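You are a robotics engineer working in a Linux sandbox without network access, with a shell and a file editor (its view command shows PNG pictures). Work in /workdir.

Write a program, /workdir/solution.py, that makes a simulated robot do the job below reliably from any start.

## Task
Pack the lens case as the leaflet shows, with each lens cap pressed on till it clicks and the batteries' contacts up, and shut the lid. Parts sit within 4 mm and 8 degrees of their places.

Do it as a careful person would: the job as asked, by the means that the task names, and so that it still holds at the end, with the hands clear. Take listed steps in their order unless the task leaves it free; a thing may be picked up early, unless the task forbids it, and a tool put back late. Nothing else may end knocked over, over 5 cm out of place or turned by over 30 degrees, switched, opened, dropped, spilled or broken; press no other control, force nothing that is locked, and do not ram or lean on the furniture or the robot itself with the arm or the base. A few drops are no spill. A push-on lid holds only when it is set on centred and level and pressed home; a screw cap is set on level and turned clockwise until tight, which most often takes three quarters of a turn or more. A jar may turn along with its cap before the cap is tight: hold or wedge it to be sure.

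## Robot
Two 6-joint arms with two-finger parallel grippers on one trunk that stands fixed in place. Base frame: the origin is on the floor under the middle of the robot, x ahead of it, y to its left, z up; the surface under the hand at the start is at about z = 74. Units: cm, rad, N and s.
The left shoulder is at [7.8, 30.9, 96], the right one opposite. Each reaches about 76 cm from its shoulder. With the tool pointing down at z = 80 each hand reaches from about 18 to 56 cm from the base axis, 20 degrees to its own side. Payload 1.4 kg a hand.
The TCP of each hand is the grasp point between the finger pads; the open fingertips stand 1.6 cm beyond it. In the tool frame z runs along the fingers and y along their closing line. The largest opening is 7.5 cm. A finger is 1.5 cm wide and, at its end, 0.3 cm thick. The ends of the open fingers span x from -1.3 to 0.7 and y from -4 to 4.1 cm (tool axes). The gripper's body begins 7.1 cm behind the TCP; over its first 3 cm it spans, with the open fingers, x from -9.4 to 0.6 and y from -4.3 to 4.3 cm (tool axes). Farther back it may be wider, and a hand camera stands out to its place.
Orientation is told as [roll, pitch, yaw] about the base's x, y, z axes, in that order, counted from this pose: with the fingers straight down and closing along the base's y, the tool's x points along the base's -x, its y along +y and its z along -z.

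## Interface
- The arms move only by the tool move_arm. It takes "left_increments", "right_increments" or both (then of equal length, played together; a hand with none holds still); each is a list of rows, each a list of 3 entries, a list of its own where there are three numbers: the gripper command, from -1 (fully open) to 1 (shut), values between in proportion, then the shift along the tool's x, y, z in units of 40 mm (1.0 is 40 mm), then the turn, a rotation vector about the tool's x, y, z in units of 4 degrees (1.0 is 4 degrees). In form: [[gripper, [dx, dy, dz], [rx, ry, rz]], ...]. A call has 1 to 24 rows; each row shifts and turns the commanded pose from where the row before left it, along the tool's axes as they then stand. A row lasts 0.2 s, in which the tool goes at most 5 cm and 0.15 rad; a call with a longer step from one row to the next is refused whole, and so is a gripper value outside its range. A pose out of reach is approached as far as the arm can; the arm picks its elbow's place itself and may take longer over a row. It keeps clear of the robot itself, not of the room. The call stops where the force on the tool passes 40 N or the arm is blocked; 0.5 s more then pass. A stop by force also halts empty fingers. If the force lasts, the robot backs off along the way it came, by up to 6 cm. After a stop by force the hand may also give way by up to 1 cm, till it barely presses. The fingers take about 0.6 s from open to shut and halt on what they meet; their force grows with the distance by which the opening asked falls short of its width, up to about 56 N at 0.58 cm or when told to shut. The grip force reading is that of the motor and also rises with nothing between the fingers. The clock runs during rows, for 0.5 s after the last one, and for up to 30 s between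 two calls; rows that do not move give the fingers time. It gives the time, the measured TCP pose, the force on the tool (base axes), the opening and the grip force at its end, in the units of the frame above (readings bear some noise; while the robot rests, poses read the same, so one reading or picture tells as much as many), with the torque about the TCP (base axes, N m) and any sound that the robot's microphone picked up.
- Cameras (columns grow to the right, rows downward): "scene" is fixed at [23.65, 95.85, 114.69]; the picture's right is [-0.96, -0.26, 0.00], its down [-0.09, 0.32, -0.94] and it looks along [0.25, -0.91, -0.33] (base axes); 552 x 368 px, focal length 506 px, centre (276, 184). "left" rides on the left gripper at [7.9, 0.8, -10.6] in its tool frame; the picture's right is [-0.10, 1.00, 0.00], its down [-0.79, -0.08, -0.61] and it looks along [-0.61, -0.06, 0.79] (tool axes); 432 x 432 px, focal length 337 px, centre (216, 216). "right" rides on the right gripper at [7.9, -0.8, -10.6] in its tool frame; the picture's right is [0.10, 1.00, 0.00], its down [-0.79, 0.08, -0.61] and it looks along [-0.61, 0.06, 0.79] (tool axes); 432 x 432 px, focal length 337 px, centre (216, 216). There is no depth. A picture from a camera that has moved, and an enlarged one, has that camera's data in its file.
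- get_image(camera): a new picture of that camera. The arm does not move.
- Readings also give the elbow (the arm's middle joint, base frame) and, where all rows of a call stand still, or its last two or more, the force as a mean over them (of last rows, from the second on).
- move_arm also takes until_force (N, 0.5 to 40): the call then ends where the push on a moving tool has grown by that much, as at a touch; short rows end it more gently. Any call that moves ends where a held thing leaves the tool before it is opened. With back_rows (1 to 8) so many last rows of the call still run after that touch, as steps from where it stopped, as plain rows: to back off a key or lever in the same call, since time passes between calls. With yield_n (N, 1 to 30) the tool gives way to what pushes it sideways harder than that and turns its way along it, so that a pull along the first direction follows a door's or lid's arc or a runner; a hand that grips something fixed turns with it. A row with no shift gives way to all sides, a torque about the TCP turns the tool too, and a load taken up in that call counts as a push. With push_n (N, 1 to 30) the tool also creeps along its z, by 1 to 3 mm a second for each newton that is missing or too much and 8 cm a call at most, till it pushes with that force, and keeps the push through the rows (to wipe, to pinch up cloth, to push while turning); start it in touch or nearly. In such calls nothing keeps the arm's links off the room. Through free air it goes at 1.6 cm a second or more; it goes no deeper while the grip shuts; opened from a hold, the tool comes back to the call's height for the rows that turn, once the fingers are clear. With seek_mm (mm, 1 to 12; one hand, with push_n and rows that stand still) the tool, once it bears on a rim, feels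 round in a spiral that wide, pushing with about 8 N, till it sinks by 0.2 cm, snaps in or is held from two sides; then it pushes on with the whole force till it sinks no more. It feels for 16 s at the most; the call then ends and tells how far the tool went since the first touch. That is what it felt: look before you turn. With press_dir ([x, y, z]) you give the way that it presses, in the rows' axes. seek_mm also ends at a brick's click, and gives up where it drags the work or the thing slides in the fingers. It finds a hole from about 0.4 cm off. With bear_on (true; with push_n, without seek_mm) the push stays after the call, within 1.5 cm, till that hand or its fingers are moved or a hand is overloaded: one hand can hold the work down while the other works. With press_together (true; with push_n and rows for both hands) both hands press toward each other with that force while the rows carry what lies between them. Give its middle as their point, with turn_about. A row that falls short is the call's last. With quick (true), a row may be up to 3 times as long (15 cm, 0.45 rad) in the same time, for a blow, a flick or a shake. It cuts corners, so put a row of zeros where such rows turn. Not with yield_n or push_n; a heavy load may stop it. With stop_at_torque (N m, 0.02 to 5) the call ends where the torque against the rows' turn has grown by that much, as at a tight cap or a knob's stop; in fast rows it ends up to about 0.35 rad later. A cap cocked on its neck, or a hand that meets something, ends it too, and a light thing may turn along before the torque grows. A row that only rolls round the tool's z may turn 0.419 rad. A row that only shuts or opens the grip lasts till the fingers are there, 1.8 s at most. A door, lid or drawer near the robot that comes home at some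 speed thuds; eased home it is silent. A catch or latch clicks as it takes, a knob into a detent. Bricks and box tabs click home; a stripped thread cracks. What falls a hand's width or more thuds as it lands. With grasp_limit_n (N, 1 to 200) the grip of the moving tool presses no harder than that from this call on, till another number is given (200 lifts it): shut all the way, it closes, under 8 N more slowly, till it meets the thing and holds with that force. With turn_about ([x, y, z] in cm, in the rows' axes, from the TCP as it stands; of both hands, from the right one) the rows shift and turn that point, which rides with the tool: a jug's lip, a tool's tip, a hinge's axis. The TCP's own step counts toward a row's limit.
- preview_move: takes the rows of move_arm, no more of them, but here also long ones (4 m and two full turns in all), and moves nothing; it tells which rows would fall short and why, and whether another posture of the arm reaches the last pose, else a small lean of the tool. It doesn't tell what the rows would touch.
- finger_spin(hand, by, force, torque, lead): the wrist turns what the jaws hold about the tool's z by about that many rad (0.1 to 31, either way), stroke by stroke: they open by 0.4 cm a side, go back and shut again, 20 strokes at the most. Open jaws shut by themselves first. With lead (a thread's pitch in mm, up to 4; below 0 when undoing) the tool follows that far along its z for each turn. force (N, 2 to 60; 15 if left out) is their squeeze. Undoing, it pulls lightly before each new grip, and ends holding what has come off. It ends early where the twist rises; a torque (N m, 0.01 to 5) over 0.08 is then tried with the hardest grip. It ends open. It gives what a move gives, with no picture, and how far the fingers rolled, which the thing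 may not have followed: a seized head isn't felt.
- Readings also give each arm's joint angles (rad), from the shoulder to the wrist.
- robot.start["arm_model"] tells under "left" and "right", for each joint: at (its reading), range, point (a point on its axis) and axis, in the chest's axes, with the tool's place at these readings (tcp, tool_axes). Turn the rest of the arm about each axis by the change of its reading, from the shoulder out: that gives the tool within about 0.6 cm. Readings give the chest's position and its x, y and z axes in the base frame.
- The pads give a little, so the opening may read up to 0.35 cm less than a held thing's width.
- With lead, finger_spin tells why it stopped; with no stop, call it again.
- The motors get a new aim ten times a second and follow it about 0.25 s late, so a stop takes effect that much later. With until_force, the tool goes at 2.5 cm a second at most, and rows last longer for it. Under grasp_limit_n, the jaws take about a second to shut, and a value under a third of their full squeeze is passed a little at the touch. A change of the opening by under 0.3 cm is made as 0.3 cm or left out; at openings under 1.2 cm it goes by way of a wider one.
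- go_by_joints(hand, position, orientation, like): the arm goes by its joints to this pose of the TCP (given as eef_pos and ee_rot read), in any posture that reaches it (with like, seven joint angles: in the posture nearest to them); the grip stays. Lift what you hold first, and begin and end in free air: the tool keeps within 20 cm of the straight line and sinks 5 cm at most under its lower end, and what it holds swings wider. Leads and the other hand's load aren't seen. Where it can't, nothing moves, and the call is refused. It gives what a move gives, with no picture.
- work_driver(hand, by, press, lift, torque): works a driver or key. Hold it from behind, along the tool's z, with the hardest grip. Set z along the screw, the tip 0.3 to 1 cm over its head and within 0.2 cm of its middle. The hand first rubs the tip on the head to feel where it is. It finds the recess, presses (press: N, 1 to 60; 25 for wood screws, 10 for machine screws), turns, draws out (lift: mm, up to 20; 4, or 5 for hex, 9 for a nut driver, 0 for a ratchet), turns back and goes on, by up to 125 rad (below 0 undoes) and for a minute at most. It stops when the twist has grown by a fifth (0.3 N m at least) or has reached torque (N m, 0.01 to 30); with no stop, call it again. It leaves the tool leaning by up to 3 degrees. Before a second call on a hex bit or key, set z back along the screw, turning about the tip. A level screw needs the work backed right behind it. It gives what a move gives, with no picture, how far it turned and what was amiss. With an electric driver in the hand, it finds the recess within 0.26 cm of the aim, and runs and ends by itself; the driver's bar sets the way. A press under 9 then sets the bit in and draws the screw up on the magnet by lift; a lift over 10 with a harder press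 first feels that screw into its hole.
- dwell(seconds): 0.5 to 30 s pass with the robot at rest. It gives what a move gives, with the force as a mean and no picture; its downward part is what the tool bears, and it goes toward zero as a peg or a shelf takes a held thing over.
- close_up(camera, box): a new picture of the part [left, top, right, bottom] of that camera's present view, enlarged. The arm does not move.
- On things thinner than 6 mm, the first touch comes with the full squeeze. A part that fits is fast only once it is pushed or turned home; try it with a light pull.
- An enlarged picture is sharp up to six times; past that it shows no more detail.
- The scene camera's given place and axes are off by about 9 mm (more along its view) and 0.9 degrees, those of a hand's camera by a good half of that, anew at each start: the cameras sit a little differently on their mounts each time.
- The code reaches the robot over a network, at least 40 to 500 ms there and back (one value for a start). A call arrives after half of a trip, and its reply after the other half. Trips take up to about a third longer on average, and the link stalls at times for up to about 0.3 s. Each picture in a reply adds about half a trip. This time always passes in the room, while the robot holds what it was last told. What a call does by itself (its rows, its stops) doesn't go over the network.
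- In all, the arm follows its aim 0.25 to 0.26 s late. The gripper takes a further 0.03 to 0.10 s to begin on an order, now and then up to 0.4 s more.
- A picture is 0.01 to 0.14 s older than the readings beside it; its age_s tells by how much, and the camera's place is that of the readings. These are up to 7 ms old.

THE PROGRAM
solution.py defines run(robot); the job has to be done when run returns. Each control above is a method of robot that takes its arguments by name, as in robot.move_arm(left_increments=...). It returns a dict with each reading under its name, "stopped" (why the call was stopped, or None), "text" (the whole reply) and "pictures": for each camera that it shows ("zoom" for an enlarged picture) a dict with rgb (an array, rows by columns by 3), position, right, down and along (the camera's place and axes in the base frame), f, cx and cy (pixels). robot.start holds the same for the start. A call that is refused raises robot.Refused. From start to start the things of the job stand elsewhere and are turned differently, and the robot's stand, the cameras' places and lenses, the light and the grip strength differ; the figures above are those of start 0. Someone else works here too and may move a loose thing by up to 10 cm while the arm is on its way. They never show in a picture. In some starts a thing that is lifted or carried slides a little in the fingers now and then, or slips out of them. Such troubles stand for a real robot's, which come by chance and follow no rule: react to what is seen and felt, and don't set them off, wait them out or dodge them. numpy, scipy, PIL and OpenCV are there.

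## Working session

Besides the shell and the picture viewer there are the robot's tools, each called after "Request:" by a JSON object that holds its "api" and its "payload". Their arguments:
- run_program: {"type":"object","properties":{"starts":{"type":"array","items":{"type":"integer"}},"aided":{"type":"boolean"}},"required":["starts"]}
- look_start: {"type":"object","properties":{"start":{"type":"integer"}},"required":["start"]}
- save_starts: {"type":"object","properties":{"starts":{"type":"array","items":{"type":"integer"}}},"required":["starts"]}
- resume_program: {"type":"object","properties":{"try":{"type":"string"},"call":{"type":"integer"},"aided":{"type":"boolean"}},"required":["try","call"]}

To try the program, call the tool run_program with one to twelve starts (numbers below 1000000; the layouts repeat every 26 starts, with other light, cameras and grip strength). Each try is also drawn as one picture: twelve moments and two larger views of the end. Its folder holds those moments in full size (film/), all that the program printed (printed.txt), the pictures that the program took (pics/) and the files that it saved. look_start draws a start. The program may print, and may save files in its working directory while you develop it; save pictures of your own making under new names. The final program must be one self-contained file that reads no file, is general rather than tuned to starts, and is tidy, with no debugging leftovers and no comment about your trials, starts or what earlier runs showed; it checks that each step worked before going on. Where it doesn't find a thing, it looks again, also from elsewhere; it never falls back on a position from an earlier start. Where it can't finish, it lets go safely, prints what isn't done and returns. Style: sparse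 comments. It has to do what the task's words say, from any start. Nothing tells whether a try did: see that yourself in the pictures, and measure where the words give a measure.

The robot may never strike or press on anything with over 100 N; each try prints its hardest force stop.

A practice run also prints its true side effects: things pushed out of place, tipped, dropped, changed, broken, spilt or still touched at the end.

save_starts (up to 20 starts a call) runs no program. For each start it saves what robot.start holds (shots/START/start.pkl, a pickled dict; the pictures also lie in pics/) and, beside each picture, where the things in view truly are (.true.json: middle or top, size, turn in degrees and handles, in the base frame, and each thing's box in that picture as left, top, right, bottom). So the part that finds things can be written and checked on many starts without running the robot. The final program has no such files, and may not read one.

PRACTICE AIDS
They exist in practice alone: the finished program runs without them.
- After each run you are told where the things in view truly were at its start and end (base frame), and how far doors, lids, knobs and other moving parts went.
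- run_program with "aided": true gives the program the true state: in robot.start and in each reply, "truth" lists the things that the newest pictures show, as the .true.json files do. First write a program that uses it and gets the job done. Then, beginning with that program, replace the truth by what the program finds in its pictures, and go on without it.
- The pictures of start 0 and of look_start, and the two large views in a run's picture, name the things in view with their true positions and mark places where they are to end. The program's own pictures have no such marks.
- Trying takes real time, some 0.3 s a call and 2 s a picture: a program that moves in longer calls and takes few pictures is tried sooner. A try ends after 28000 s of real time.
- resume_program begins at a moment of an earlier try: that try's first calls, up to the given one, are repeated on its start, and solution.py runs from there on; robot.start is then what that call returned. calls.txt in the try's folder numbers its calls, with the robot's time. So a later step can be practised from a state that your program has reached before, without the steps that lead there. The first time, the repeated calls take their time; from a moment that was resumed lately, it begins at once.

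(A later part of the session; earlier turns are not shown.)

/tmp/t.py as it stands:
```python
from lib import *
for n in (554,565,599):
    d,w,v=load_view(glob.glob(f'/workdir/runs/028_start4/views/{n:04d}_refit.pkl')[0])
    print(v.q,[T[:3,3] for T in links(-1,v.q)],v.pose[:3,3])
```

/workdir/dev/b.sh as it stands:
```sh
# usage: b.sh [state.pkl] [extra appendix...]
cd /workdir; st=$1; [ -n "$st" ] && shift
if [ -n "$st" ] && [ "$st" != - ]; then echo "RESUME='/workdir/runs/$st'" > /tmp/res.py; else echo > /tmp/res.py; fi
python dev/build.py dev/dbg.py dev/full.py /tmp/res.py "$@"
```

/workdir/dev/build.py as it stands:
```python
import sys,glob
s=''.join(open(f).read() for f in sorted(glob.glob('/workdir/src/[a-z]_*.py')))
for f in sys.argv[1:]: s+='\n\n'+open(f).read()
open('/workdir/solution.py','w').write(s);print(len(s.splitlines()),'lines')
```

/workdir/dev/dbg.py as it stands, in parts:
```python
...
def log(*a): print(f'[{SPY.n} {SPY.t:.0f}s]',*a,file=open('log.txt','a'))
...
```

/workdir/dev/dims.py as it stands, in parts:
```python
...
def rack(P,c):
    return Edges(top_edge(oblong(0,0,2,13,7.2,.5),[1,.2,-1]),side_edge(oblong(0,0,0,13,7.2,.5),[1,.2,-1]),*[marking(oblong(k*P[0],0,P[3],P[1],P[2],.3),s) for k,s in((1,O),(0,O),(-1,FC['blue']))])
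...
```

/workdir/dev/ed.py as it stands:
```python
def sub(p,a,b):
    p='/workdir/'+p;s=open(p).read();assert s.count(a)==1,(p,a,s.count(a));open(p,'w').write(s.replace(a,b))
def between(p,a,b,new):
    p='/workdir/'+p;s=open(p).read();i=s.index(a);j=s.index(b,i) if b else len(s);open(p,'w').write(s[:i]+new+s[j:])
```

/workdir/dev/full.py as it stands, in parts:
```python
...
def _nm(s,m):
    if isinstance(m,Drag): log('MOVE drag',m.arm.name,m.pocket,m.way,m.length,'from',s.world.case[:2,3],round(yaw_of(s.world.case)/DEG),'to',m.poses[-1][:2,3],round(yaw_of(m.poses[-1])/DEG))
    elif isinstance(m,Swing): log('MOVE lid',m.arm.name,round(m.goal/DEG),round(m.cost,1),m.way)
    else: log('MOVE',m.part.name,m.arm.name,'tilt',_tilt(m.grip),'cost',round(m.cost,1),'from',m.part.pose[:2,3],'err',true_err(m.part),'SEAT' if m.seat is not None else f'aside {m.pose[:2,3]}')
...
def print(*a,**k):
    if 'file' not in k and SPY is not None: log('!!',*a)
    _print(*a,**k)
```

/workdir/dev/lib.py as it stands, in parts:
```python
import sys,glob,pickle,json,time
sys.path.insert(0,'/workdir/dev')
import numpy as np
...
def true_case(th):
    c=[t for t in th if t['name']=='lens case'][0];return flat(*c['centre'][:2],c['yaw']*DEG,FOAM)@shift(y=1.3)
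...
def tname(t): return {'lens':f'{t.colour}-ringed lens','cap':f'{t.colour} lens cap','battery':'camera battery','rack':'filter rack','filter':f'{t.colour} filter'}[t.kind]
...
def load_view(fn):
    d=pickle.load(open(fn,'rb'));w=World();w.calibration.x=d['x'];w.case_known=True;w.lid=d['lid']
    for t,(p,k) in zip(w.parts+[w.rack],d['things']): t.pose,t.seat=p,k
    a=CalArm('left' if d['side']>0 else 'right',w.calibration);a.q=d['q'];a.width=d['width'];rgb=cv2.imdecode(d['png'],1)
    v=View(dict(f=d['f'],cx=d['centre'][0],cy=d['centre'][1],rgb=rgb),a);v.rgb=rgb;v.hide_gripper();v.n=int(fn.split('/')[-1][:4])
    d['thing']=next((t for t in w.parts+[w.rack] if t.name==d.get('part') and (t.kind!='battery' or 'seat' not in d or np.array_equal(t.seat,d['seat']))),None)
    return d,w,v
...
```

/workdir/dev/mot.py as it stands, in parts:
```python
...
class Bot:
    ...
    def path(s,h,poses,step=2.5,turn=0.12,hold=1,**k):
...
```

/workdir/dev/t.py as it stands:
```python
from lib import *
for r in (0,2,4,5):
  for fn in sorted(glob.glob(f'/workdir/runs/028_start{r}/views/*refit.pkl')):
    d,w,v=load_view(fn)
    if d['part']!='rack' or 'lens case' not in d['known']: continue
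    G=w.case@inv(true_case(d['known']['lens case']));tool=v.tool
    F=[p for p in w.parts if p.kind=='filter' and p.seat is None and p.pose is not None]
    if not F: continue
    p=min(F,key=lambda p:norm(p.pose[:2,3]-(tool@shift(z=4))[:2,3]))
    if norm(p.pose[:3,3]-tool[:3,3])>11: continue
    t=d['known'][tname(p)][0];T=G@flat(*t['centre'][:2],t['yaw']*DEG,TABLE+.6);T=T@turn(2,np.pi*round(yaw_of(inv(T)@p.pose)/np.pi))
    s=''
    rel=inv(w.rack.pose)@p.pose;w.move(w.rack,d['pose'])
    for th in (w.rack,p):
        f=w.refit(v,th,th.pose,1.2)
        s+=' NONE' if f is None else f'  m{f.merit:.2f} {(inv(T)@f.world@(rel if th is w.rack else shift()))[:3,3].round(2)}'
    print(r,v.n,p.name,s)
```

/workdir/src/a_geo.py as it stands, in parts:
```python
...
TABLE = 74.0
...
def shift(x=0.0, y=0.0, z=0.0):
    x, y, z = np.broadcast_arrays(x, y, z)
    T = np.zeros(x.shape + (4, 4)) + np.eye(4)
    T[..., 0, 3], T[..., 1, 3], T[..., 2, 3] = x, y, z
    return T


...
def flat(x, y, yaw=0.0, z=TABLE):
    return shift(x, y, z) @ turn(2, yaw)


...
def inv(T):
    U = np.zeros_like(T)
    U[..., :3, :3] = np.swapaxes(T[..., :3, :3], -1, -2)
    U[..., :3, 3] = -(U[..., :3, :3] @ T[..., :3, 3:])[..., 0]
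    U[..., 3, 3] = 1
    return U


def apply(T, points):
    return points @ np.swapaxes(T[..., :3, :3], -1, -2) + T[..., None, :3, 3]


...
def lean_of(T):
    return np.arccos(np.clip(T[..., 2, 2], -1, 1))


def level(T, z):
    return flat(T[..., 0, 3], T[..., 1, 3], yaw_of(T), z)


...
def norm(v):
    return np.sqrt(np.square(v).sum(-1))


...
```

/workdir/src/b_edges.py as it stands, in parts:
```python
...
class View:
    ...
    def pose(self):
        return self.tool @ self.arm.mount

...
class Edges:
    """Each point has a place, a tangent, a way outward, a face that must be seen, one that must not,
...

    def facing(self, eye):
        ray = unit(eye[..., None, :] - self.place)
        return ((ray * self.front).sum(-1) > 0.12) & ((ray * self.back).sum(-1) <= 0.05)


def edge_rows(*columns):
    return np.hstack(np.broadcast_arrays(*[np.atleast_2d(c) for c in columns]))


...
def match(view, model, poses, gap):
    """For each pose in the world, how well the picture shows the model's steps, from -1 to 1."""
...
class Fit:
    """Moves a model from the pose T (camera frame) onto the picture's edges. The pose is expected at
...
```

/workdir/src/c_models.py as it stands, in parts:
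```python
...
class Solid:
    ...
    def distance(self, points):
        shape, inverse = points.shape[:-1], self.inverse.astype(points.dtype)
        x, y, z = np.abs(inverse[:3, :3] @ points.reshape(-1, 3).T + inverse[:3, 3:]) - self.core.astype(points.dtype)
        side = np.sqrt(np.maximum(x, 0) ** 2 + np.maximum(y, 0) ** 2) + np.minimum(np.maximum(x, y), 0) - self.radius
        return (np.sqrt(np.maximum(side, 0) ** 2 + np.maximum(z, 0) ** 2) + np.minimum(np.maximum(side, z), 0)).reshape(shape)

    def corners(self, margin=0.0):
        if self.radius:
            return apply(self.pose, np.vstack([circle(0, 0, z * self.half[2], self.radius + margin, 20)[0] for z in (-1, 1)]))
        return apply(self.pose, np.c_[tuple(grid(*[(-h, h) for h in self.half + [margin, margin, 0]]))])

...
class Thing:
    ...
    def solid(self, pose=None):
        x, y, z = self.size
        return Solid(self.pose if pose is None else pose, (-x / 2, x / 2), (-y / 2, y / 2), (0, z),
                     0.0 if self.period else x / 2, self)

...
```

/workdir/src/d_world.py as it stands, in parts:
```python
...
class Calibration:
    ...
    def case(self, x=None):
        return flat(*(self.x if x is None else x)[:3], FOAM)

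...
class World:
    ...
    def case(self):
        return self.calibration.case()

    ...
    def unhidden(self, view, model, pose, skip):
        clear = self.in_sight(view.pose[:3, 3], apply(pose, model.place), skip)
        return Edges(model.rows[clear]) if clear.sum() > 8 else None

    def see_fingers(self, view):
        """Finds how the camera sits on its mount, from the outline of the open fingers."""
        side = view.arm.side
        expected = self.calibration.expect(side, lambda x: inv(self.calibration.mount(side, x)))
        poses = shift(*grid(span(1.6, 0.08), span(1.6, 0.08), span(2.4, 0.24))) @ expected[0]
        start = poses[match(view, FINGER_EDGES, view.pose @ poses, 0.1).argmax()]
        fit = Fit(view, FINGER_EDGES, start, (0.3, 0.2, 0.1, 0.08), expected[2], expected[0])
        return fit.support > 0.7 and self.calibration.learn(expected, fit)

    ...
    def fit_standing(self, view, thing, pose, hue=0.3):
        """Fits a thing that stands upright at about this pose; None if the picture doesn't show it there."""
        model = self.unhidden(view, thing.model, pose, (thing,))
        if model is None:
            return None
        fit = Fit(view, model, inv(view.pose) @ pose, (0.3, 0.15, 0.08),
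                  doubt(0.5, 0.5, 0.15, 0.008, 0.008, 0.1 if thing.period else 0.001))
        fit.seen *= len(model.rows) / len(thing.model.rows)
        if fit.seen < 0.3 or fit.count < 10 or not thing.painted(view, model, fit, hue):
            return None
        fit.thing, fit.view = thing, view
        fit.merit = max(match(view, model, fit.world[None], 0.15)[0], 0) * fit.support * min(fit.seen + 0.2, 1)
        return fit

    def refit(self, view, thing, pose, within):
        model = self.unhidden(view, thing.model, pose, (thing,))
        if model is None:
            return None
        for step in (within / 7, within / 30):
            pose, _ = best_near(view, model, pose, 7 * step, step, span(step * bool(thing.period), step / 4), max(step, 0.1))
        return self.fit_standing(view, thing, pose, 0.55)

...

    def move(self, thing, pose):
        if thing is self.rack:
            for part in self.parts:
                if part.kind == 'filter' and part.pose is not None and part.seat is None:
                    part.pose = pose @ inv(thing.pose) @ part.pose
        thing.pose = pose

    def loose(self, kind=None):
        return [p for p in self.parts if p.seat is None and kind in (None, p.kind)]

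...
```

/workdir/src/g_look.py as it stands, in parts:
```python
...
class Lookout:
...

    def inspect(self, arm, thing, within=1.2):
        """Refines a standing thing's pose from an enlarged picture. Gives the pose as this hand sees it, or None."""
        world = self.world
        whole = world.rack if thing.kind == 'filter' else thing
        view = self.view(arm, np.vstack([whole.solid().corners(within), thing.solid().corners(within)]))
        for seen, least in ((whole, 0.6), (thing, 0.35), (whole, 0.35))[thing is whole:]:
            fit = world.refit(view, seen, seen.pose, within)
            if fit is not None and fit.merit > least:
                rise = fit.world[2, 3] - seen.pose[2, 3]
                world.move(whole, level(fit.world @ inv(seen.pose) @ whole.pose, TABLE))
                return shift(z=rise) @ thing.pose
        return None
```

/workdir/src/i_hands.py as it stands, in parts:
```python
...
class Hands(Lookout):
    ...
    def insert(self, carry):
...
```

```bash
cd /workdir/dev; grep -n "isinstance(m,Drag)" dbg.py full.py | cut -c1-80; cat > /tmp/e1.py <<'EOF'
import sys; sys.path.insert(0,'/workdir/dev')
from ed import *
f='src/g_look.py'
between(f,"    def inspect(self",None,'''    def inspect(self, arm, thing, within=1.2):
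        """Refines a resting thing's pose from an enlarged picture. Gives the pose as this hand sees it, or None."""
        world = self.world
        seen = world.rack if thing in world.racked() else thing
        view = self.view(arm, np.vstack([seen.solid().corners(within), thing.solid().corners(within)]))
        fit = world.refit(view, seen, seen.pose, within)
        if fit is None or fit.merit < 0.35:
            return None
        world.move(seen, level(fit.world, TABLE))
        return shift(z=fit.world[2, 3] - TABLE) @ thing.pose
''')
f='src/b_edges.py'
sub(f,"""    def facing(self, eye):""","""    def moved(self, T):
        return edge_rows(apply(T, self.place), *[v @ T[:3, :3].T for v in (self.tangent, self.out, self.front, self.back)],
                         self.step)

    def facing(self, eye):""")
f='src/d_world.py'
sub(f,"""    def see_fingers(self""","""    def visible(self, view, thing, pose):
        \"\"\"The thing's edges that nothing hides; the rack's go together with those of the filters in it.\"\"\"
        model = self.unhidden(view, thing.model, pose, (thing,))
        for part in self.racked() if model and thing is self.rack else ():
            own = self.unhidden(view, part.model, part.pose, (part,))
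            model = Edges(model.rows, own.moved(inv(thing.pose) @ part.pose)) if own else model
        return model

    def see_fingers(self""")
sub(f,"""        model = self.unhidden(view, thing.model, pose, (thing,))
        if model is None:
            return None
        fit = Fit(""","""        model = self.visible(view, thing, pose)
        if model is None:
            return None
        fit = Fit(""")
sub(f,"""        model = self.unhidden(view, thing.model, pose, (thing,))
        if model is None:
            return None
        for step""","""        model = self.visible(view, thing, pose)
        if model is None:
            return None
        for step""")
between(f,"    def move(self","    def loose(",'''    def racked(self):
        if self.rack.pose is None:
            return []
        return [p for p in self.loose('filter') if p.pose is not None and lean_of(p.pose) < 0.3
                and self.rack.solid().distance(p.pose[:3, 3]) < 0]

    def move(self, thing, pose):
        for part in self.racked() if thing is self.rack else ():
            part.pose = pose @ inv(thing.pose) @ part.pose
        thing.pose = pose

''')
sub('dev/full.py',"    if isinstance(m,Drag): log","    if m is None: return\n    if isinstance(m,Drag): log")
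EOF
python /tmp/e1.py; sed -i 's/for th in (w.rack,p):/for th in (w.rack,):/' t.py; python t.py | head -50
```

```text
full.py:3:    if isinstance(m,Drag): log('MOVE drag',m.arm.name,m.pocket,m.way,m
0 487 blue filter   m0.82 [-0.1  -0.35  0.09]
0 511 grey filter   m0.81 [ 0.05 -0.38  0.12]
0 536 orange filter   m0.61 [ 0.07 -0.24  0.31]
0 547 orange filter   m0.56 [-0.31 -0.31  0.26]
0 558 orange filter   m0.61 [ 0.04 -0.24  0.32]
0 566 orange filter   m0.56 [-0.3  -0.28  0.24]
0 574 orange filter   m0.62 [-0.13 -0.17  0.31]
0 582 orange filter   m0.61 [ 0.05 -0.24  0.31]
0 593 orange filter   m0.61 [-0.05 -0.2   0.31]
0 604 orange filter   m0.56 [-0.45 -0.19  0.27]
0 612 orange filter   m0.84 [-0.03 -0.07  0.05]
2 489 orange filter   m0.87 [0.39 0.38 0.05]
2 512 grey filter   m0.79 [0.27 0.5  0.18]
2 548 blue filter   m0.57 [0.19 0.65 0.2 ]
2 556 blue filter   m0.64 [0.25 0.64 0.22]
2 570 blue filter   m0.74 [0.29 0.56 0.2 ]
2 584 blue filter   m0.72 [0.31 0.57 0.21]
2 598 blue filter   m0.70 [0.25 0.58 0.2 ]
2 606 blue filter   m0.67 [0.24 0.64 0.19]
2 620 blue filter   m0.66 [0.18 0.49 0.22]
2 634 blue filter   m0.61 [0.23 0.51 0.21]
2 648 blue filter   m0.64 [0.22 0.6  0.22]
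2 656 blue filter   m0.67 [0.28 0.62 0.2 ]
2 671 blue filter   m0.67 [0.27 0.61 0.2 ]
2 685 blue filter   m0.66 [0.18 0.61 0.15]
2 699 blue filter   m0.66 [0.28 0.64 0.2 ]
2 707 blue filter   m0.61 [0.17 0.33 0.2 ]
4 388 grey filter   m0.83 [ 0.13  0.05 -0.03]
4 436 blue filter   m0.64 [ 0.25 -0.14 -0.01]
4 460 orange filter   m0.67 [ 0.24 -0.27  0.05]
5 359 blue filter   m0.83 [-0.02 -0.16  0.06]
5 382 orange filter   m0.86 [ 0.06 -0.27  0.16]
5 403 grey filter   m0.88 [ 0.15 -0.46  0.03]
```

```bash
cd /workdir; bash dev/b.sh; cat > dev/rep.sh <<'EOF'
# usage: rep.sh RUNPREFIX : short report
for r in /workdir/runs/$1*; do echo "== $(basename $r) moves $(grep -c MOVE $r/log.txt) retries $(grep -c 'IN False' $r/log.txt) $(tail -1 $r/log.txt)"; grep '!!\|heard: [^s]' $r/log.txt | cut -c1-110 | head -${2:-8}; done
EOF
```

```text
2155 lines
```

Request:
{"api": "run_program", "payload": {"starts": [7,8,9,11,12,13,14,15], "aided": true}}

```text
start 7: the program ran to its end; ended at 974 s after 485 calls; force stops 0; side effects: none; picture: runs/029_start7/film.png
truly, at the start (base frame, cm): lens case middle [35.2, -11.3, 75.9], turned -87.0 degrees; red-ringed lens middle [54.9, -10.1, 76.4], turned -80.0 degrees; yellow-ringed lens middle [28.0, 14.9, 76.6], turned 125.0 degrees; green-ringed lens middle [51.8, 27.9, 76.7], turned 161.0 degrees; white-ringed lens middle [32.4, 26.9, 76.9], turned -119.0 degrees; orange filter middle [45.6, 10.0, 77.1], turned -103.0 degrees; blue filter middle [47.5, 18.1, 77.1], turned -103.0 degrees; grey filter middle [46.6, 14.1, 77.1], turned -103.0 degrees; camera battery middle [42.2, -31.0, 76.6], turned 80.0 degrees; camera battery middle [25.0, -40.7, 76.6], turned 14.0 degrees; red lens cap middle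 [36.0, -45.4, 74.7], turned -50.0 degrees; yellow lens cap middle [48.5, -37.0, 74.7], turned 87.0 degrees; green lens cap middle [66.1, -24.5, 74.7], turned -82.0 degrees; white lens cap middle [32.0, -36.9, 74.7], turned -13.0 degrees; filter rack middle [46.6, 14.1, 75.0], turned -103.0 degrees; lens case lid middle [51.1, -10.5, 85.5], turned to 108.0 degrees (shut 0.0, open 108.0)
truly, at the end (base frame, cm): lens case middle [35.2, -11.3, 75.9], turned -87.0 degrees; red-ringed lens middle [40.1, -0.3, 77.2], turned -76.0 degrees; yellow-ringed lens middle [40.6, -7.5, 77.4], turned 165.0 degrees; orange filter middle [32.1, 0.0, 77.3], turned 93.0 degrees; blue filter middle [32.4, -3.9, 77.3], turned -87.0 degrees; grey filter middle [32.4, -8.0, 77.3], turned -87.0 degrees; camera battery middle [32.7, -14.8, 77.4], turned 93.0 degrees; camera battery middle [33.1, -21.8, 77.4], turned 93.0 degrees; red lens cap middle [40.1, -0.3, 79.2], turned 79.0 degrees; yellow lens cap middle [40.6, -7.5, 79.6], turned -108.0 degrees; lens case lid middle [36.4, -11.2, 80.9], turned to -0.0 degrees (shut 0.0, open 108.0)
truly, parts that move: lens case lid turns from 0 (shut) to 108 (open) degrees: 108 at the start, -0 to 108 on the way, -0 at the end
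the red lens is not where it was

start 8: the program ran to its end; ended at 979 s after 477 calls; force stops 0; side effects: none; picture: runs/029_start8/film.png
truly, at the start (base frame, cm): lens case middle [59.4, 3.4, 75.9], turned -5.0 degrees; red-ringed lens middle [31.5, 15.7, 76.4], turned -158.0 degrees; yellow-ringed lens middle [46.4, 49.7, 76.6], turned -121.0 degrees; green-ringed lens middle [33.9, 25.7, 76.7], turned -17.0 degrees; white-ringed lens middle [36.7, 34.6, 76.9], turned -147.0 degrees; orange filter middle [50.5, 25.1, 77.1], turned -107.0 degrees; blue filter middle [53.0, 33.1, 77.1], turned -107.0 degrees; grey filter middle [51.8, 29.1, 77.1], turned -107.0 degrees; camera battery middle [46.3, -29.7, 76.6], turned 165.0 degrees; camera battery middle [40.8, -20.2, 76.6], turned -10.0 degrees; red lens cap middle [33.7, -10.3, 74.7], turned -172.0 degrees; yellow lens cap middle [54.9, -22.6, 74.7], turned 157.0 degrees; green lens cap middle [32.5, 1.7, 74.7], turned 11.0 degrees; white lens cap middle [59.4, -12.7, 74.7], turned 127.0 degrees; filter rack middle [51.8, 29.1, 75.0], turned -107.0 degrees; lens case lid middle [60.8, 19.2, 85.5], turned to 107.7 degrees (shut 0.0, open 108.0)
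truly, at the end (base frame, cm): lens case middle [59.8, 3.6, 75.9], turned -4.0 degrees; red-ringed lens middle [31.5, 15.7, 76.4], turned -158.0 degrees; yellow-ringed lens middle [46.4, 49.7, 76.6], turned -121.0 degrees; green-ringed lens middle [33.9, 25.7, 76.7], turned -17.0 degrees; white-ringed lens middle [36.7, 34.6, 76.9], turned -147.0 degrees; orange filter middle [50.5, 25.1, 77.1], turned -107.0 degrees; blue filter middle [53.0, 33.1, 77.1], turned -107.0 degrees; grey filter middle [51.8, 29.1, 77.1], turned -107.0 degrees; camera battery middle [46.3, -29.7, 76.6], turned 165.0 degrees; camera battery middle [40.8, -20.2, 76.6], turned -10.0 degrees; red lens cap middle [33.7, -10.3, 74.7], turned -172.0 degrees; yellow lens cap middle [54.9, -22.6, 74.7], turned 157.0 degrees; green lens cap middle [32.5, 1.7, 74.7], turned 11.0 degrees; white lens cap middle [33.5, -27.5, 74.7], turned 78.0 degrees; lens case lid middle [60.9, 19.5, 85.5], turned to 108.0 degrees (shut 0.0, open 108.0); filter rack middle [51.8, 29.1, 75.0], turned -107.0 degrees
truly, parts that move: lens case lid turns from 0 (shut) to 108 (open) degrees: 107.7 at the start, 107.7 to 108 on the way, 108 at the end
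the right hand met something
the right hand met something
the right hand met something
the right hand met something
the right hand met something
the right hand met something
the right hand met something
the right hand met something
the right hand met something
the right hand met something
the right hand met something
the right hand met something
the right hand met something
the right hand met something
the right hand met something
the right hand met something
the right hand met something
the right hand met something
the right hand met something
the right hand met something
the right hand met something
Not finished: the right hand met something

start 9: the program ran to its end; ended at 2362 s after 1013 calls; force stops 0; side effects: none; picture: runs/029_start9/film.png
truly, at the start (base frame, cm): lens case middle [43.5, -7.8, 75.9], turned -174.0 degrees; red-ringed lens middle [44.9, 19.7, 76.4], turned 67.0 degrees; yellow-ringed lens middle [41.3, 28.6, 76.6], turned 88.0 degrees; green-ringed lens middle [45.7, 10.9, 76.7], turned -89.0 degrees; white-ringed lens middle [62.0, 18.0, 76.9], turned 27.0 degrees; orange filter middle [58.5, 30.4, 77.1], turned -66.0 degrees; blue filter middle [55.0, 38.1, 77.1], turned -66.0 degrees; grey filter middle [56.8, 34.3, 77.1], turned -66.0 degrees; camera battery middle [33.8, -39.6, 76.6], turned 102.0 degrees; camera battery middle [40.8, -38.7, 76.6], turned 98.0 degrees; red lens cap middle [65.5, -33.1, 74.7], turned 123.0 degrees; yellow lens cap middle [46.8, -25.0, 74.7], turned 31.0 degrees; green lens cap middle [54.9, -30.9, 74.7], turned 112.0 degrees; white lens cap middle [32.3, -23.9, 74.7], turned 114.0 degrees; lens case lid middle [45.1, -23.6, 85.5], turned to 108.0 degrees (shut 0.0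, open 108.0); filter rack middle [56.8, 34.3, 75.0], turned -66.0 degrees
truly, at the end (base frame, cm): lens case middle [43.5, -7.8, 75.9], turned -174.0 degrees; red-ringed lens middle [54.8, -12.2, 77.2], turned 19.0 degrees; yellow-ringed lens middle [47.4, -13.0, 77.4], turned 40.0 degrees; green-ringed lens middle [40.3, -13.7, 77.5], turned -101.0 degrees; white-ringed lens middle [33.0, -14.3, 77.7], turned 15.0 degrees; orange filter middle [58.5, 30.4, 77.1], turned -66.0 degrees; blue filter middle [55.0, 38.1, 77.1], turned -66.0 degrees; grey filter middle [56.8, 34.3, 77.1], turned -66.0 degrees; camera battery middle [31.1, 8.4, 76.6], turned 118.0 degrees; camera battery middle [40.8, -38.7, 76.6], turned 98.0 degrees; red lens cap middle [65.5, -33.1, 74.7], turned 123.0 degrees; yellow lens cap middle [47.4, -13.0, 79.6], turned 37.0 degrees; green lens cap middle [54.9, -30.9, 74.7], turned 112.0 degrees; white lens cap middle [32.8, -34.8, 74.7], turned 80.0 degrees; lens case lid middle [45.1, -23.6, 85.5], turned to 108.0 degrees (shut 0.0, open 108.0)
truly, parts that move: lens case lid turns from 0 (shut) to 108 (open) degrees: 108 at the start, 66.6 to 108 on the way, 108 at the end
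Not finished: it takes too many steps

start 11: the program ran to its end; ended at 944 s after 473 calls; force stops 0; side effects: none; picture: runs/029_start11/film.png
truly, at the start (base frame, cm): lens case middle [36.3, 14.2, 75.9], turned -89.0 degrees; red-ringed lens middle [29.7, 37.5, 76.4], turned 47.0 degrees; yellow-ringed lens middle [24.1, 47.1, 76.6], turned -134.0 degrees; green-ringed lens middle [40.0, 42.7, 76.7], turned 28.0 degrees; white-ringed lens middle [26.8, 57.3, 76.9], turned -16.0 degrees; orange filter middle [49.3, 45.0, 77.1], turned -119.0 degrees; blue filter middle [53.4, 52.3, 77.1], turned -119.0 degrees; grey filter middle [51.3, 48.6, 77.1], turned -119.0 degrees; camera battery middle [22.7, 15.0, 76.6], turned -72.0 degrees; red lens cap middle [49.2, -12.2, 74.7], turned -44.0 degrees; green lens cap middle [63.9, 15.1, 74.7], turned -137.0 degrees; white lens cap middle [39.0, -30.7, 74.7], turned 82.0 degrees; filter rack middle [51.3, 48.6, 75.0], turned -119.0 degrees
truly, at the end (base frame, cm): lens case middle [36.3, 14.2, 75.9], turned -89.0 degrees; white-ringed lens middle [41.9, 3.1, 77.7], turned -142.0 degrees; camera battery middle [33.8, 3.9, 77.4], turned 91.0 degrees; lens case lid middle [37.5, 14.2, 80.9], turned to -0.0 degrees (shut 0.0, open 108.0)
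truly, parts that move: lens case lid turns from 0 (shut) to 108 (open) degrees: 108 at the start, -0 to 108 on the way, -0 at the end

start 12: the program ran to its end; ended at 881 s after 477 calls; force stops 0; side effects: none; picture: runs/029_start12/film.png
truly, at the start (base frame, cm): lens case middle [38.0, -3.2, 75.9], turned -92.0 degrees; red-ringed lens middle [32.3, 21.7, 76.4], turned 69.0 degrees; yellow-ringed lens middle [33.3, 32.2, 76.6], turned -139.0 degrees; white-ringed lens middle [48.5, 32.6, 76.9], turned 165.0 degrees; orange filter middle [49.0, 17.2, 77.1], turned -81.0 degrees; blue filter middle [47.6, 25.4, 77.1], turned -81.0 degrees; grey filter middle [48.3, 21.3, 77.1], turned -81.0 degrees; camera battery middle [28.9, -35.5, 76.6], turned 58.0 degrees; camera battery middle [38.3, -25.5, 76.6], turned 11.0 degrees; yellow lens cap middle [53.7, -23.1, 74.7], turned 16.0 degrees; green lens cap middle [40.4, -39.3, 74.7], turned 121.0 degrees; white lens cap middle [51.8, -40.9, 74.7], turned -28.0 degrees; filter rack middle [48.3, 21.3, 75.0], turned -81.0 degrees
truly, at the end (base frame, cm): lens case middle [38.0, -3.2, 75.9], turned -92.0 degrees; yellow-ringed lens middle [43.5, 0.0, 77.4], turned 132.0 degrees; green-ringed lens middle [43.3, -7.2, 77.5], turned -124.0 degrees; orange filter middle [35.8, 8.3, 77.3], turned -92.0 degrees; blue filter middle [35.7, 4.5, 77.3], turned -92.0 degrees; grey filter middle [35.7, 0.4, 77.3], turned -92.0 degrees; camera battery middle [34.9, -13.4, 77.4], turned 88.0 degrees; red lens cap middle [43.8, 7.4, 79.2], turned -120.0 degrees; yellow lens cap middle [43.5, 0.0, 79.6], turned -111.0 degrees; green lens cap middle [43.3, -7.2, 79.9], turned -132.0 degrees
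truly, parts that move: lens case lid turns from 0 (shut) to 108 (open) degrees: 108 at the start, -0 to 108 on the way, -0 at the end

start 13: the program ran to its end; ended at 899 s after 507 calls; force stops 0; side effects: none; picture: runs/029_start13/film.png
truly, at the start (base frame, cm): lens case middle [37.9, -1.2, 75.9], turned -77.0 degrees; red-ringed lens middle [29.1, 23.8, 76.4], turned -82.0 degrees; yellow-ringed lens middle [48.3, 41.9, 76.6], turned -88.0 degrees; green-ringed lens middle [40.1, 42.2, 76.7], turned 168.0 degrees; white-ringed lens middle [34.1, 33.1, 76.9], turned 91.0 degrees; orange filter middle [42.7, 25.8, 77.1], turned -100.0 degrees; blue filter middle [44.2, 34.1, 77.1], turned -100.0 degrees; grey filter middle [43.4, 29.9, 77.1], turned -100.0 degrees; camera battery middle [42.2, -27.4, 76.6], turned 55.0 degrees; camera battery middle [32.6, -24.4, 76.6], turned 66.0 degrees; red lens cap middle [56.7, -21.4, 74.7], turned -127.0 degrees; yellow lens cap middle [29.4, -40.4, 74.7], turned 49.0 degrees; green lens cap middle [25.4, -26.0, 74.7], turned 149.0 degrees; white lens cap middle [61.7, -1.8, 74.7], turned 107.0 degrees; filter rack middle [43.4, 29.9, 75.0], turned -100.0 degrees; lens case lid middle [53.4, 2.5, 85.5], turned to 108.0 degrees (shut 0.0, open 108.0)
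truly, at the end (base frame, cm): lens case middle [37.9, -1.2, 75.9], turned -77.0 degrees; red-ringed lens middle [40.8, 10.4, 77.2], turned -121.0 degrees; yellow-ringed lens middle [42.4, 3.5, 77.4], turned -179.0 degrees; green-ringed lens middle [44.1, -3.7, 77.5], turned 91.0 degrees; white-ringed lens middle [45.9, -10.9, 77.7], turned -4.0 degrees; orange filter middle [42.7, 25.8, 77.1], turned -100.0 degrees; blue filter middle [44.2, 34.1, 77.1], turned -100.0 degrees; grey filter middle [43.4, 29.9, 77.1], turned -100.0 degrees; camera battery middle [42.2, -27.4, 76.6], turned 55.0 degrees; camera battery middle [32.6, -24.4, 76.6], turned 66.0 degrees; red lens cap middle [40.8, 10.4, 79.2], turned -59.0 degrees; yellow lens cap middle [42.4, 3.5, 79.6], turned -172.0 degrees; green lens cap middle [44.1, -3.7, 79.9], turned 163.0 degrees; white lens cap middle [61.7, -1.8, 74.7], turned 107.0 degrees; filter rack middle [43.4, 29.9, 75.0], turned -100.0 degrees; lens case lid middle [53.4, 2.5, 85.5], turned to 108.0 degrees (shut 0.0, open 108.0)
truly, parts that move: lens case lid turns from 0 (shut) to 108 (open) degrees: 108 at the start, 108 to 108 on the way, 108 at the end
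no way for the right arm
the grip on the white cap failed
the grip on the white cap failed
the grip on the white cap failed
the grip on the white cap failed
the grip on the white cap failed
the grip on the white cap failed
the grip on the white cap failed
the grip on the white cap failed
the grip on the white cap failed
the grip on the white cap failed
the grip on the white cap failed
the grip on the white cap failed
the grip on the white cap failed
the grip on the white cap failed
the grip on the white cap failed
the grip on the white cap failed
the grip on the white cap failed
the white cap is not where it was
the white cap is not where it was
the grip on the white cap failed
Not finished: the grip on the white cap failed

start 14: the program ran to its end; ended at 858 s after 426 calls; force stops 0; side effects: none; picture: runs/029_start14/film.png
truly, at the start (base frame, cm): lens case middle [33.9, 4.1, 75.9], turned -51.0 degrees; red-ringed lens middle [25.9, 27.8, 76.4], turned -177.0 degrees; yellow-ringed lens middle [32.1, 49.8, 76.6], turned -94.0 degrees; green-ringed lens middle [38.3, 37.0, 76.7], turned 173.0 degrees; white-ringed lens middle [29.0, 42.0, 76.9], turned 99.0 degrees; orange filter middle [48.0, 31.4, 77.1], turned -86.0 degrees; blue filter middle [47.3, 39.7, 77.1], turned -86.0 degrees; grey filter middle [47.6, 35.5, 77.1], turned -86.0 degrees; camera battery middle [30.7, -19.8, 76.6], turned -146.0 degrees; red lens cap middle [46.8, -31.5, 74.7], turned 135.0 degrees; yellow lens cap middle [34.4, -28.8, 74.7], turned -26.0 degrees; green lens cap middle [25.9, -28.9, 74.7], turned -87.0 degrees; white lens cap middle [61.1, -2.6, 74.7], turned 122.0 degrees; lens case lid middle [46.3, 14.1, 85.5], turned to 108.0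 degrees (shut 0.0, open 108.0); filter rack middle [47.6, 35.5, 75.0], turned -86.0 degrees
truly, at the end (base frame, cm): lens case middle [33.9, 4.1, 75.9], turned -51.0 degrees; camera battery middle [34.1, -0.3, 77.4], turned -51.0 degrees; filter rack middle [47.6, 35.6, 75.0], turned -86.0 degrees
truly, parts that move: lens case lid turns from 0 (shut) to 108 (open) degrees: 108 at the start, -0 to 108 on the way, -0 at the end
the yellow lens is not where it was

start 15: the program ran to its end; ended at 863 s after 517 calls; force stops 0; side effects: none; picture: runs/029_start15/film.png
truly, at the start (base frame, cm): lens case middle [45.9, -0.2, 75.9], turned -34.0 degrees; red-ringed lens middle [43.3, 24.3, 76.4], turned -71.0 degrees; yellow-ringed lens middle [32.2, 31.9, 76.6], turned -169.0 degrees; green-ringed lens middle [34.2, 22.9, 76.7], turned 111.0 degrees; white-ringed lens middle [48.7, 42.3, 76.9], turned 171.0 degrees; orange filter middle [53.9, 26.1, 77.1], turned -81.0 degrees; blue filter middle [52.5, 34.4, 77.1], turned -81.0 degrees; grey filter middle [53.2, 30.2, 77.1], turned -81.0 degrees; camera battery middle [42.2, -21.0, 76.6], turned 6.0 degrees; camera battery middle [30.1, -24.2, 76.6], turned 28.0 degrees; red lens cap middle [50.6, -33.8, 74.7], turned 57.0 degrees; yellow lens cap middle [60.6, -28.7, 74.7], turned 50.0 degrees; green lens cap middle [35.7, -33.3, 74.7], turned 114.0 degrees; white lens cap middle [49.5, -25.4, 74.7], turned -72.0 degrees; lens case lid middle [54.7, 12.9, 85.5], turned to 108.0 degrees (shut 0.0, open 108.0); filter rack middle [53.2, 30.2, 75.0], turned -81.0 degrees
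truly, at the end (base frame, cm): lens case middle [45.9, -0.3, 75.9], turned -34.0 degrees; camera battery middle [53.1, -8.3, 77.4], turned 146.0 degrees
truly, parts that move: lens case lid turns from 0 (shut) to 108 (open) degrees: 108 at the start, -0 to 108 on the way, -0 at the end
no way for the left arm
```

```bash
cd /workdir; bash dev/rep.sh 029 3; head -14 runs/029_start8/log.txt | grep -v "hold\|table" | cut -c1-200; grep -B3 -m1 "STOP" runs/029_start8/log.txt | cut -c1-200; echo; grep "MOVE" runs/029_start9/log.txt | cut -c1-130 | head -24; echo;  grep -B3 -A8 -m1 "no way" runs/029_start13/log.txt | cut -c1-160; grep -B3 -A3 -m1 "no way" runs/029_start15/log.txt | cut -c1-160
```

```text
== 029_start11 moves 18 retries 0 [473 944s] END cpu 124
[468 933s] TEXT heard: thud
== 029_start12 moves 18 retries 1 [477 881s] END cpu 134
[472 870s] TEXT heard: thud
== 029_start13 moves 28 retries 1 [507 899s] END cpu 110
[214 384s] !! no way for the right arm
[267 487s] !! the grip on the white cap failed
[304 555s] !! the grip on the white cap failed
== 029_start14 moves 15 retries 0 [426 858s] END cpu 120
[79 159s] !! the yellow lens is not where it was
[422 848s] TEXT heard: thud
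== 029_start15 moves 15 retries 4 [517 863s] END cpu 131
[119 209s] !! no way for the left arm
[512 850s] TEXT heard: thud
== 029_start7 moves 18 retries 0 [485 974s] END cpu 130
[93 216s] !! the red lens is not where it was
[480 958s] TEXT heard: thud
== 029_start8 moves 22 retries 0 [477 978s] END cpu 218
[104 246s] !! the right hand met something
[122 281s] !! the right hand met something
[141 318s] !! the right hand met something
== 029_start9 moves 90 retries 0 [1013 2361s] END cpu 180
[1013 2361s] !! Not finished: it takes too many steps
[70 162s]   refit red lens m0.39 s0.68 moved [-0.   -0.01  0.06]
[70 162s]   search True [] leaflet True
 -0.45  0.41 -0.05]
[70 162s] MOVE white cap right tilt 24 cost 9.2 from [ 60.8  -13.13] err 0.16 aside [ 34.75 -28.01]
[74 183s]   refit white cap m1.00 s1.00 moved [-0.06 -0.18  0.05]
[90 214s]   refit white cap m0.75 s0.95 moved [-0.04  0.15 -0.11]
[90 214s] MOVE drag right [ 3.5 -4. ] [-0.71 -0.71] 11 from [60.95  4.17] -6 to [54.63 -2.87] -23
[104 246s] STOP stopped in row 2 (right hand): the arm was blocked (hand on something outside); the commanded pose is now the measured one
[104 246s] !! the right hand met something
[104 246s] RECOVER
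[107 252s] MOVE drag right [ 3.5 -4. ] [-0.71 -0.71] 11 from [60.95  4.18] -6 to [54.63 -2.86] -23
[83 201s]   hold s1.00 n49 w4.18 shift [0.03 0.01 0.04] turn [-0.01 -0.5   0.  ]
[90 214s]   refit white cap m0.75 s0.95 moved [-0.04  0.15 -0.11]
[90 214s] MOVE drag right [ 3.5 -4. ] [-0.71 -0.71] 11 from [60.95  4.17] -6 to [54.63 -2.87] -23
[104 246s] STOP stopped in row 2 (right hand): the arm was blocked (hand on something outside); the commanded pose is now the measured one

[69 154s] MOVE lid right 65 0.7 [  9.   -17.6    1.57   0.3    0.3    0.     0.58  -1.57]
[79 183s] MOVE yellow cap right tilt 16 cost 4.5 from [ 47.18 -24.59] err 0.11 aside [ 50.15 -38.23]
[96 215s] MOVE lid right 108 0.7 [  9.   -17.6    1.57   0.3    0.3    0.     0.58  -1.57]
[105 239s] MOVE lid right 65 0.7 [  9.   -17.6    1.57   0.3    0.3    0.     0.58  -1.57]
[114 262s] MOVE lid right 108 0.7 [  9.   -17.6    1.57   0.3    0.3    0.     0.58  -1.57]
[124 287s] MOVE lid right 65 0.7 [  9.   -17.6    1.57   0.3    0.3    0.     0.58  -1.57]
[133 312s] MOVE lid right 108 0.7 [  9.   -17.6    1.57   0.3    0.3    0.     0.58  -1.57]
[142 332s] MOVE lid right 65 0.7 [  9.   -17.6    1.57   0.3    0.3    0.     0.58  -1.57]
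[154 358s] MOVE lid right 108 0.7 [  9.   -17.6    1.57   0.3    0.3    0.     0.58  -1.57]
[163 378s] MOVE lid right 65 0.7 [  9.   -17.6    1.57   0.3    0.3    0.     0.58  -1.57]
[175 403s] MOVE lid right 108 0.7 [  9.   -17.6    1.57   0.3    0.3    0.     0.58  -1.57]
[184 424s] MOVE lid right 65 0.7 [  9.   -17.6    1.57   0.3    0.3    0.     0.58  -1.57]
[194 450s] MOVE lid right 108 0.7 [  9.   -17.6    1.57   0.3    0.3    0.     0.58  -1.57]
[203 474s] MOVE lid right 65 0.7 [  9.   -17.6    1.57   0.3    0.3    0.     0.58  -1.57]
[212 497s] MOVE lid right 108 0.7 [  9.   -17.6    1.57   0.3    0.3    0.     0.58  -1.57]
[221 518s] MOVE lid right 65 0.7 [  9.   -17.6    1.57   0.3    0.3    0.     0.58  -1.57]
[230 539s] MOVE lid right 108 0.7 [  9.   -17.6    1.57   0.3    0.3    0.     0.58  -1.57]
[239 558s] MOVE lid right 65 0.7 [  9.   -17.6    1.57   0.3    0.3    0.     0.58  -1.57]
[248 582s] MOVE lid right 108 0.7 [  9.   -17.6    1.57   0.3    0.3    0.     0.58  -1.57]
[257 603s] MOVE lid right 65 0.7 [  9.   -17.6    1.57   0.3    0.3    0.     0.58  -1.57]
[267 626s] MOVE lid right 108 0.7 [  9.   -17.6    1.57   0.3    0.3    0.     0.58  -1.57]
[276 647s] MOVE lid right 65 0.7 [  9.   -17.6    1.57   0.3    0.3    0.     0.58  -1.57]
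[285 672s] MOVE lid right 108 0.7 [  9.   -17.6    1.57   0.3    0.3    0.     0.58  -1.57]
[294 692s] MOVE lid right 65 0.7 [  9.   -17.6    1.57   0.3    0.3    0.     0.58  -1.57]

[206 369s] MOVE green cap right tilt 8 cost 2.3 from [ 25.1  -26.03] err 0.18 SEAT
[209 375s]   refit green cap m0.81 s0.88 moved [-0.09 -0.23 -0.05]
[214 384s]   hold s1.00 n40 w4.58 shift [-0.16  0.    0.09] turn [0.1  0.17 0.01]
[214 384s] !! no way for the right arm
[214 384s] RECOVER
[218 392s]   hold s1.00 n40 w4.58 shift [-0.14  0.    0.06] turn [0.12 0.37 0.02]
[220 398s]   hold s1.00 n40 w4.58 shift [-0.14 -0.    0.04] turn [0.33 0.26 0.04]
[226 409s]   refit green cap m0.70 s0.81 moved [-0.05  0.05  0.05]
[226 409s] MOVE red cap right tilt 16 cost 2.5 from [ 56.58 -21.45] err 0.15 SEAT
[229 415s]   refit red cap m1.00 s1.00 moved [0.06 0.07 0.15]
[234 423s]   hold s1.00 n46 w5.38 shift [-0.   -0.   -0.05] turn [ 0.12 -0.79 -0.03]
[239 438s]   hold s1.00 n46 w5.38 shift [ 0.02 -0.   -0.08] turn [ 0.21 -0.31 -0.06]
[109 192s] MOVE green lens left tilt 24 cost 1.9 from [34.18 23.24] err 0.13 SEAT
[112 200s]   refit green lens m0.85 s0.94 moved [ 0.29 -0.02 -0.08]
[119 209s]   hold s0.89 n68 w3.99 shift [-0.08  0.01  0.22] turn [-0.74  0.6   0.33]
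[119 209s] !! no way for the left arm
[119 209s] RECOVER
[123 217s]   hold s0.84 n64 w3.99 shift [-0.    0.01 -0.01] turn [-0.43  0.11  0.19]
[125 221s]   hold s0.82 n64 w3.99 shift [-0.12  0.    0.33] turn [-0.16  0.68  0.07]
```

```bash
cd /workdir; awk '$1+0>=91 && $1+0<=106' runs/029_start8/trace.txt | cut -c1-150; echo; grep -A12 -m1 "MOVE white cap" runs/029_start13/log.txt | cut -c1-150;  awk '$1+0>=261 && $1+0<=268' runs/029_start13/trace.txt | cut -c1-150; python - <<'EOF'
import cv2,numpy as np,glob
F=sorted(glob.glob('runs/029_start13/dbg/*refit.jpg'))
F=[f for f in F if int(f.split('/')[-1][:4])>255][:3]+sorted(glob.glob('runs/029_start8/film/*.png'))[4:5]
I=[cv2.resize(cv2.imread(f),None,fx=432/cv2.imread(f).shape[0],fy=432/cv2.imread(f).shape[0]) for f in F];cv2.imwrite('view/a.png',np.hstack(I));print(F)
EOF
```

```text
91 223.3 right 3 at [ 33.04 -27.26  82.27] off [0.08 0.01 0.15] F [-0.3 -0.6 -1.8] w 0.0 {}
92 227.5 right 15 at [61.75 -1.77 84.39] off [ 0.2  -0.34  0.22] F [-1.4 -0.7 -1.4] w 0.0 {}
94 230.7 right 8 at [62.67 -0.76 79.93] off [-0.01  0.08  0.18] F [-2.6 -1.4  0.8] w 0.0 {}
95 232.6 right 5 at [63.64 -0.24 78.38] off [0.36 0.28 1.01] F [-2.9 -0.6  1.7] w 0.0 {}
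96 234.2 right 3 at [63.75 -0.14 78.19] off [0.47 0.38 0.82] F [-13.   -4.8   5.1] w 0.0 {}
97 235.7 right 3 at [63.82 -0.11 78.28] off [0.53 0.41 0.9 ] F [9.1 3.4 2.1] w 0.0 {}
98 237.3 right 3 at [63.9  -0.35 78.18] off [0.62 0.18 0.81] F [-1.5  0.   4.5] w 0.0 {}
99 238.8 right 3 at [63.81 -0.23 78.18] off [0.52 0.29 0.8 ] F [4.3 2.2 5.2] w 0.0 {}
100 240.1 right 2 at [63.81 -0.37 78.09] off [0.53 0.16 0.72] F [-1.  -0.1  4.7] w 0.0 {}
101 241.5 right 2 at [63.74 -0.28 78.03] off [0.46 0.24 0.66] F [1.5 1.  6.5] w 0.0 {}
102 242.8 right 2 at [63.67 -0.36 77.93] off [0.38 0.16 0.56] F [-4.8 -2.1  6.8] w 0.0 {}
103 244.1 right 2 at [63.7  -0.38 77.97] off [0.41 0.15 0.6 ] F [3.3 1.4 7.3] w 0.0 {}
104 245.9 right 2 at [64.06 -0.1  78.49] off [0.78 0.42 1.11] F [ 1.4 -0.9  0.1] w 0.0 {}
105 247.2 right 2 at [64.03 -0.17 78.4 ] off [-0.03 -0.07 -0.09] F [-0.2 -0.1  0.3] w 0.0 {}
106 249.3 right 6 at [63.42 -0.44 80.1 ] off [-0.62 -0.27 -1.28] F [ 0.3 -0.6 -1.3] w 0.0 {}

[258 465s] MOVE white cap left tilt 24 cost 3.0 from [36.73 21.93] err 34.21 SEAT
[263 478s]   refit white cap m0.42 s0.52 moved [-0.67 -0.    0.18]
[267 487s] !! the grip on the white cap failed
[267 487s] RECOVER
[270 492s] MOVE green cap right tilt 8 cost 1.6 from [ 28.04 -33.69] err 0.36 SEAT
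[274 500s]   refit green cap m0.63 s0.76 moved [0.02 0.06 0.03]
[279 508s]   hold s1.00 n40 w4.59 shift [-0.11  0.01  0.1 ] turn [-0.51  1.25 -0.07]
[283 516s]   hold s1.00 n40 w4.59 shift [-0.07 -0.01  0.04] turn [0.22 0.24 0.03]
[283 516s]   sight unseen 0 est [0.01 0.14 3.67] TRUE [0.12 0.25 3.6 ] yaw 0 tilt [2]
[286 519s]   hold s1.00 n40 w4.59 shift [-0.09 -0.    0.09] turn [0.28 0.34 0.04]
[286 519s]   sight unseen 0 est [-0.05  0.1   1.96] TRUE [-0.    0.17  2.  ] yaw 0 tilt [1]
[291 528s] TEXT heard: snap
[291 528s]   IN True h -0.34 [ 0.4 -0.7  9.8] TRUE [ 0.05 -0.04 -0.1 ] yaw 0 tilt [1]
261 474.7 left 1 at [ 19.31  43.09 105.93] off [-0.08 -0.14 -0.06] F [-1.5  0.7 -1.2] w 6.0 {'grasp_limit_n': 50}
262 477.8 left 12 at [34.92 20.87 82.87] off [-0.04 -0.49  0.28] F [0.9 0.  1.3] w 6.0 {}
264 480.2 left 7 at [35.19 21.72 77.87] off [-0.09  0.05 -0.04] F [ 1.3 -0.4  1.7] w 6.0 {}
265 481.7 left 4 at [35.57 21.88 76.14] off [-0.06  0.09 -0.02] F [-0.2 -0.4  2.1] w 6.0 {}
266 484.9 left 6 at [35.55 21.82 76.07] off [-0.02 -0.06 -0.07] F [-0.1  0.3  0.2] w 0.0 {}
267 486.6 left 3 at [35.53 21.83 76.06] off [-0.04 -0.05 -0.07] F [-0.6  0.2  0.1] w 6.01 {}
268 487.7 left 2 at [35.46 21.84 75.99] off [-0.07  0.01 -0.07] F [-1.4 -0.2  1.1] w 6.01 {}
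['runs/029_start13/dbg/0263_refit.jpg', 'runs/029_start13/dbg/0274_refit.jpg', 'runs/029_start13/dbg/0300_refit.jpg', 'runs/029_start8/film/04_159s.png']
```

View /workdir/view/a.png

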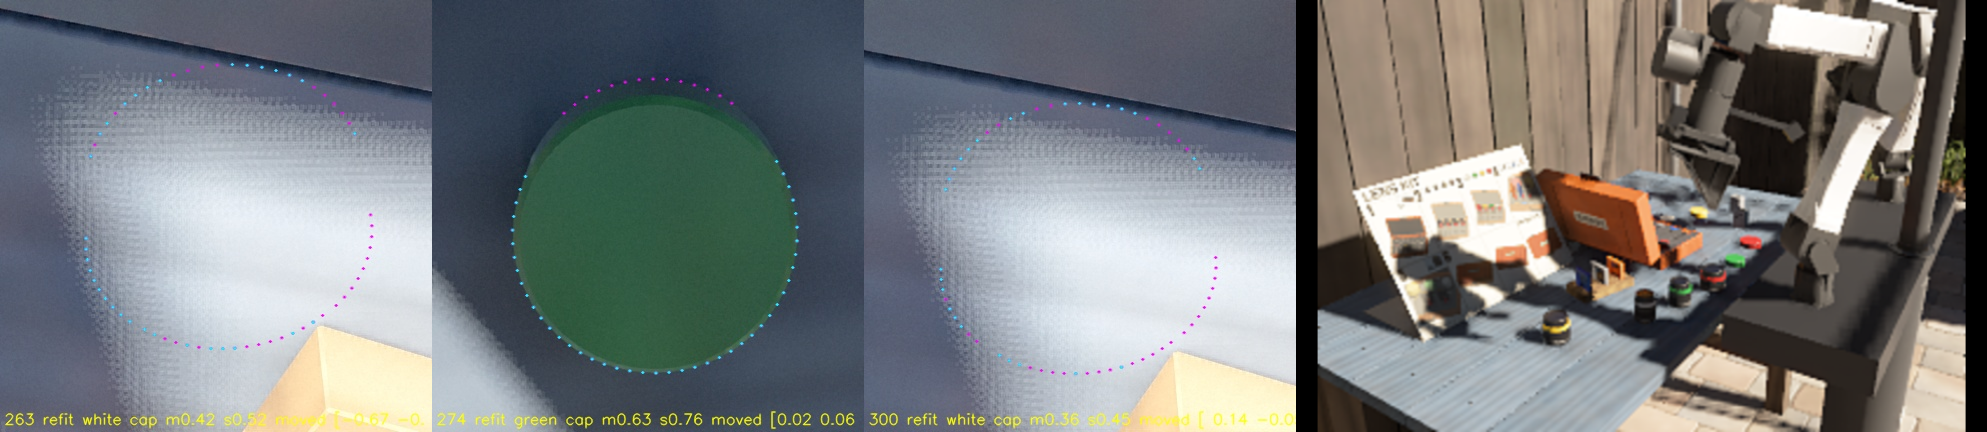

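```bash
cd /workdir/dev; cat > t.py <<'EOF'
from lib import *
R={}
for fn in sorted(glob.glob('/workdir/runs/02[89]*/views/*refit.pkl')):
    d,w,v=load_view(fn);p=d['thing']
    if d['part']=='rack' or 'lens case' not in d['known']: continue
    if p.kind=='battery': p=min(w.loose('battery'),key=lambda b:9 if b.pose is None else norm(b.pose[:2,3]-d['pose'][:2,3]))
    G=w.case@inv(true_case(d['known']['lens case']))
    f=w.refit(v,p,d['pose'],1.2)
    if f is None: continue
    e=min([norm((G@flat(*t['centre'][:2]))[:2,3]-f.world[:2,3]) for t in d['known'].get(tname(p),[])]+[99])
    m=w.visible(v,p,f.world);px=norm(f.pose[:3,3])/v.f
    R.setdefault((p.kind,e<1.5),[]).append((f.merit,f.support,match(v,m,f.world[None],max(.04,1.5*px))[0],match(v,m,f.world[None],.15)[0]))
for k,l in R.items():
    l=np.array(l);print(k,len(l))
    for j,n in enumerate(('merit','supp','fine','coarse')): print('   ',n,np.sort(l[:,j]).round(2)[[*range(min(8,len(l))),len(l)//2,-1]])
EOF
python t.py
```

```text
('cap', np.True_) 78
    merit [0.59 0.59 0.64 0.64 0.64 0.68 0.7  0.71 0.97 1.  ]
    supp [0.72 0.76 0.77 0.79 0.83 0.83 0.84 0.85 0.98 1.  ]
    fine [0.57 0.62 0.63 0.65 0.66 0.67 0.72 0.73 0.95 1.  ]
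    coarse [0.69 0.71 0.72 0.79 0.79 0.81 0.82 0.84 1.   1.  ]
('lens', np.True_) 112
    merit [0.39 0.42 0.42 0.42 0.44 0.44 0.46 0.46 0.79 1.  ]
    supp [0.56 0.69 0.73 0.76 0.76 0.77 0.78 0.79 0.9  1.  ]
    fine [0.55 0.56 0.65 0.66 0.67 0.68 0.7  0.7  0.84 1.  ]
    coarse [0.51 0.53 0.53 0.53 0.53 0.55 0.57 0.57 0.88 1.  ]
('battery', np.True_) 25
    merit [0.16 0.43 0.47 0.53 0.72 0.77 0.81 0.82 0.98 1.  ]
    supp [0.66 0.8  0.82 0.86 0.89 0.92 0.95 0.96 0.99 1.  ]
    fine [0.27 0.55 0.65 0.66 0.78 0.84 0.86 0.89 0.94 1.  ]
    coarse [0.24 0.53 0.57 0.62 0.81 0.84 0.86 0.86 0.98 1.  ]
('cap', np.False_) 23
    merit [0.36 0.36 0.37 0.38 0.38 0.39 0.39 0.4  0.41 0.56]
    supp [0.44 0.45 0.45 0.47 0.48 0.49 0.49 0.49 0.51 0.63]
    fine [0.24 0.31 0.32 0.35 0.35 0.35 0.36 0.37 0.4  0.47]
    coarse [0.73 0.75 0.78 0.79 0.79 0.8  0.8  0.8  0.81 0.88]
```

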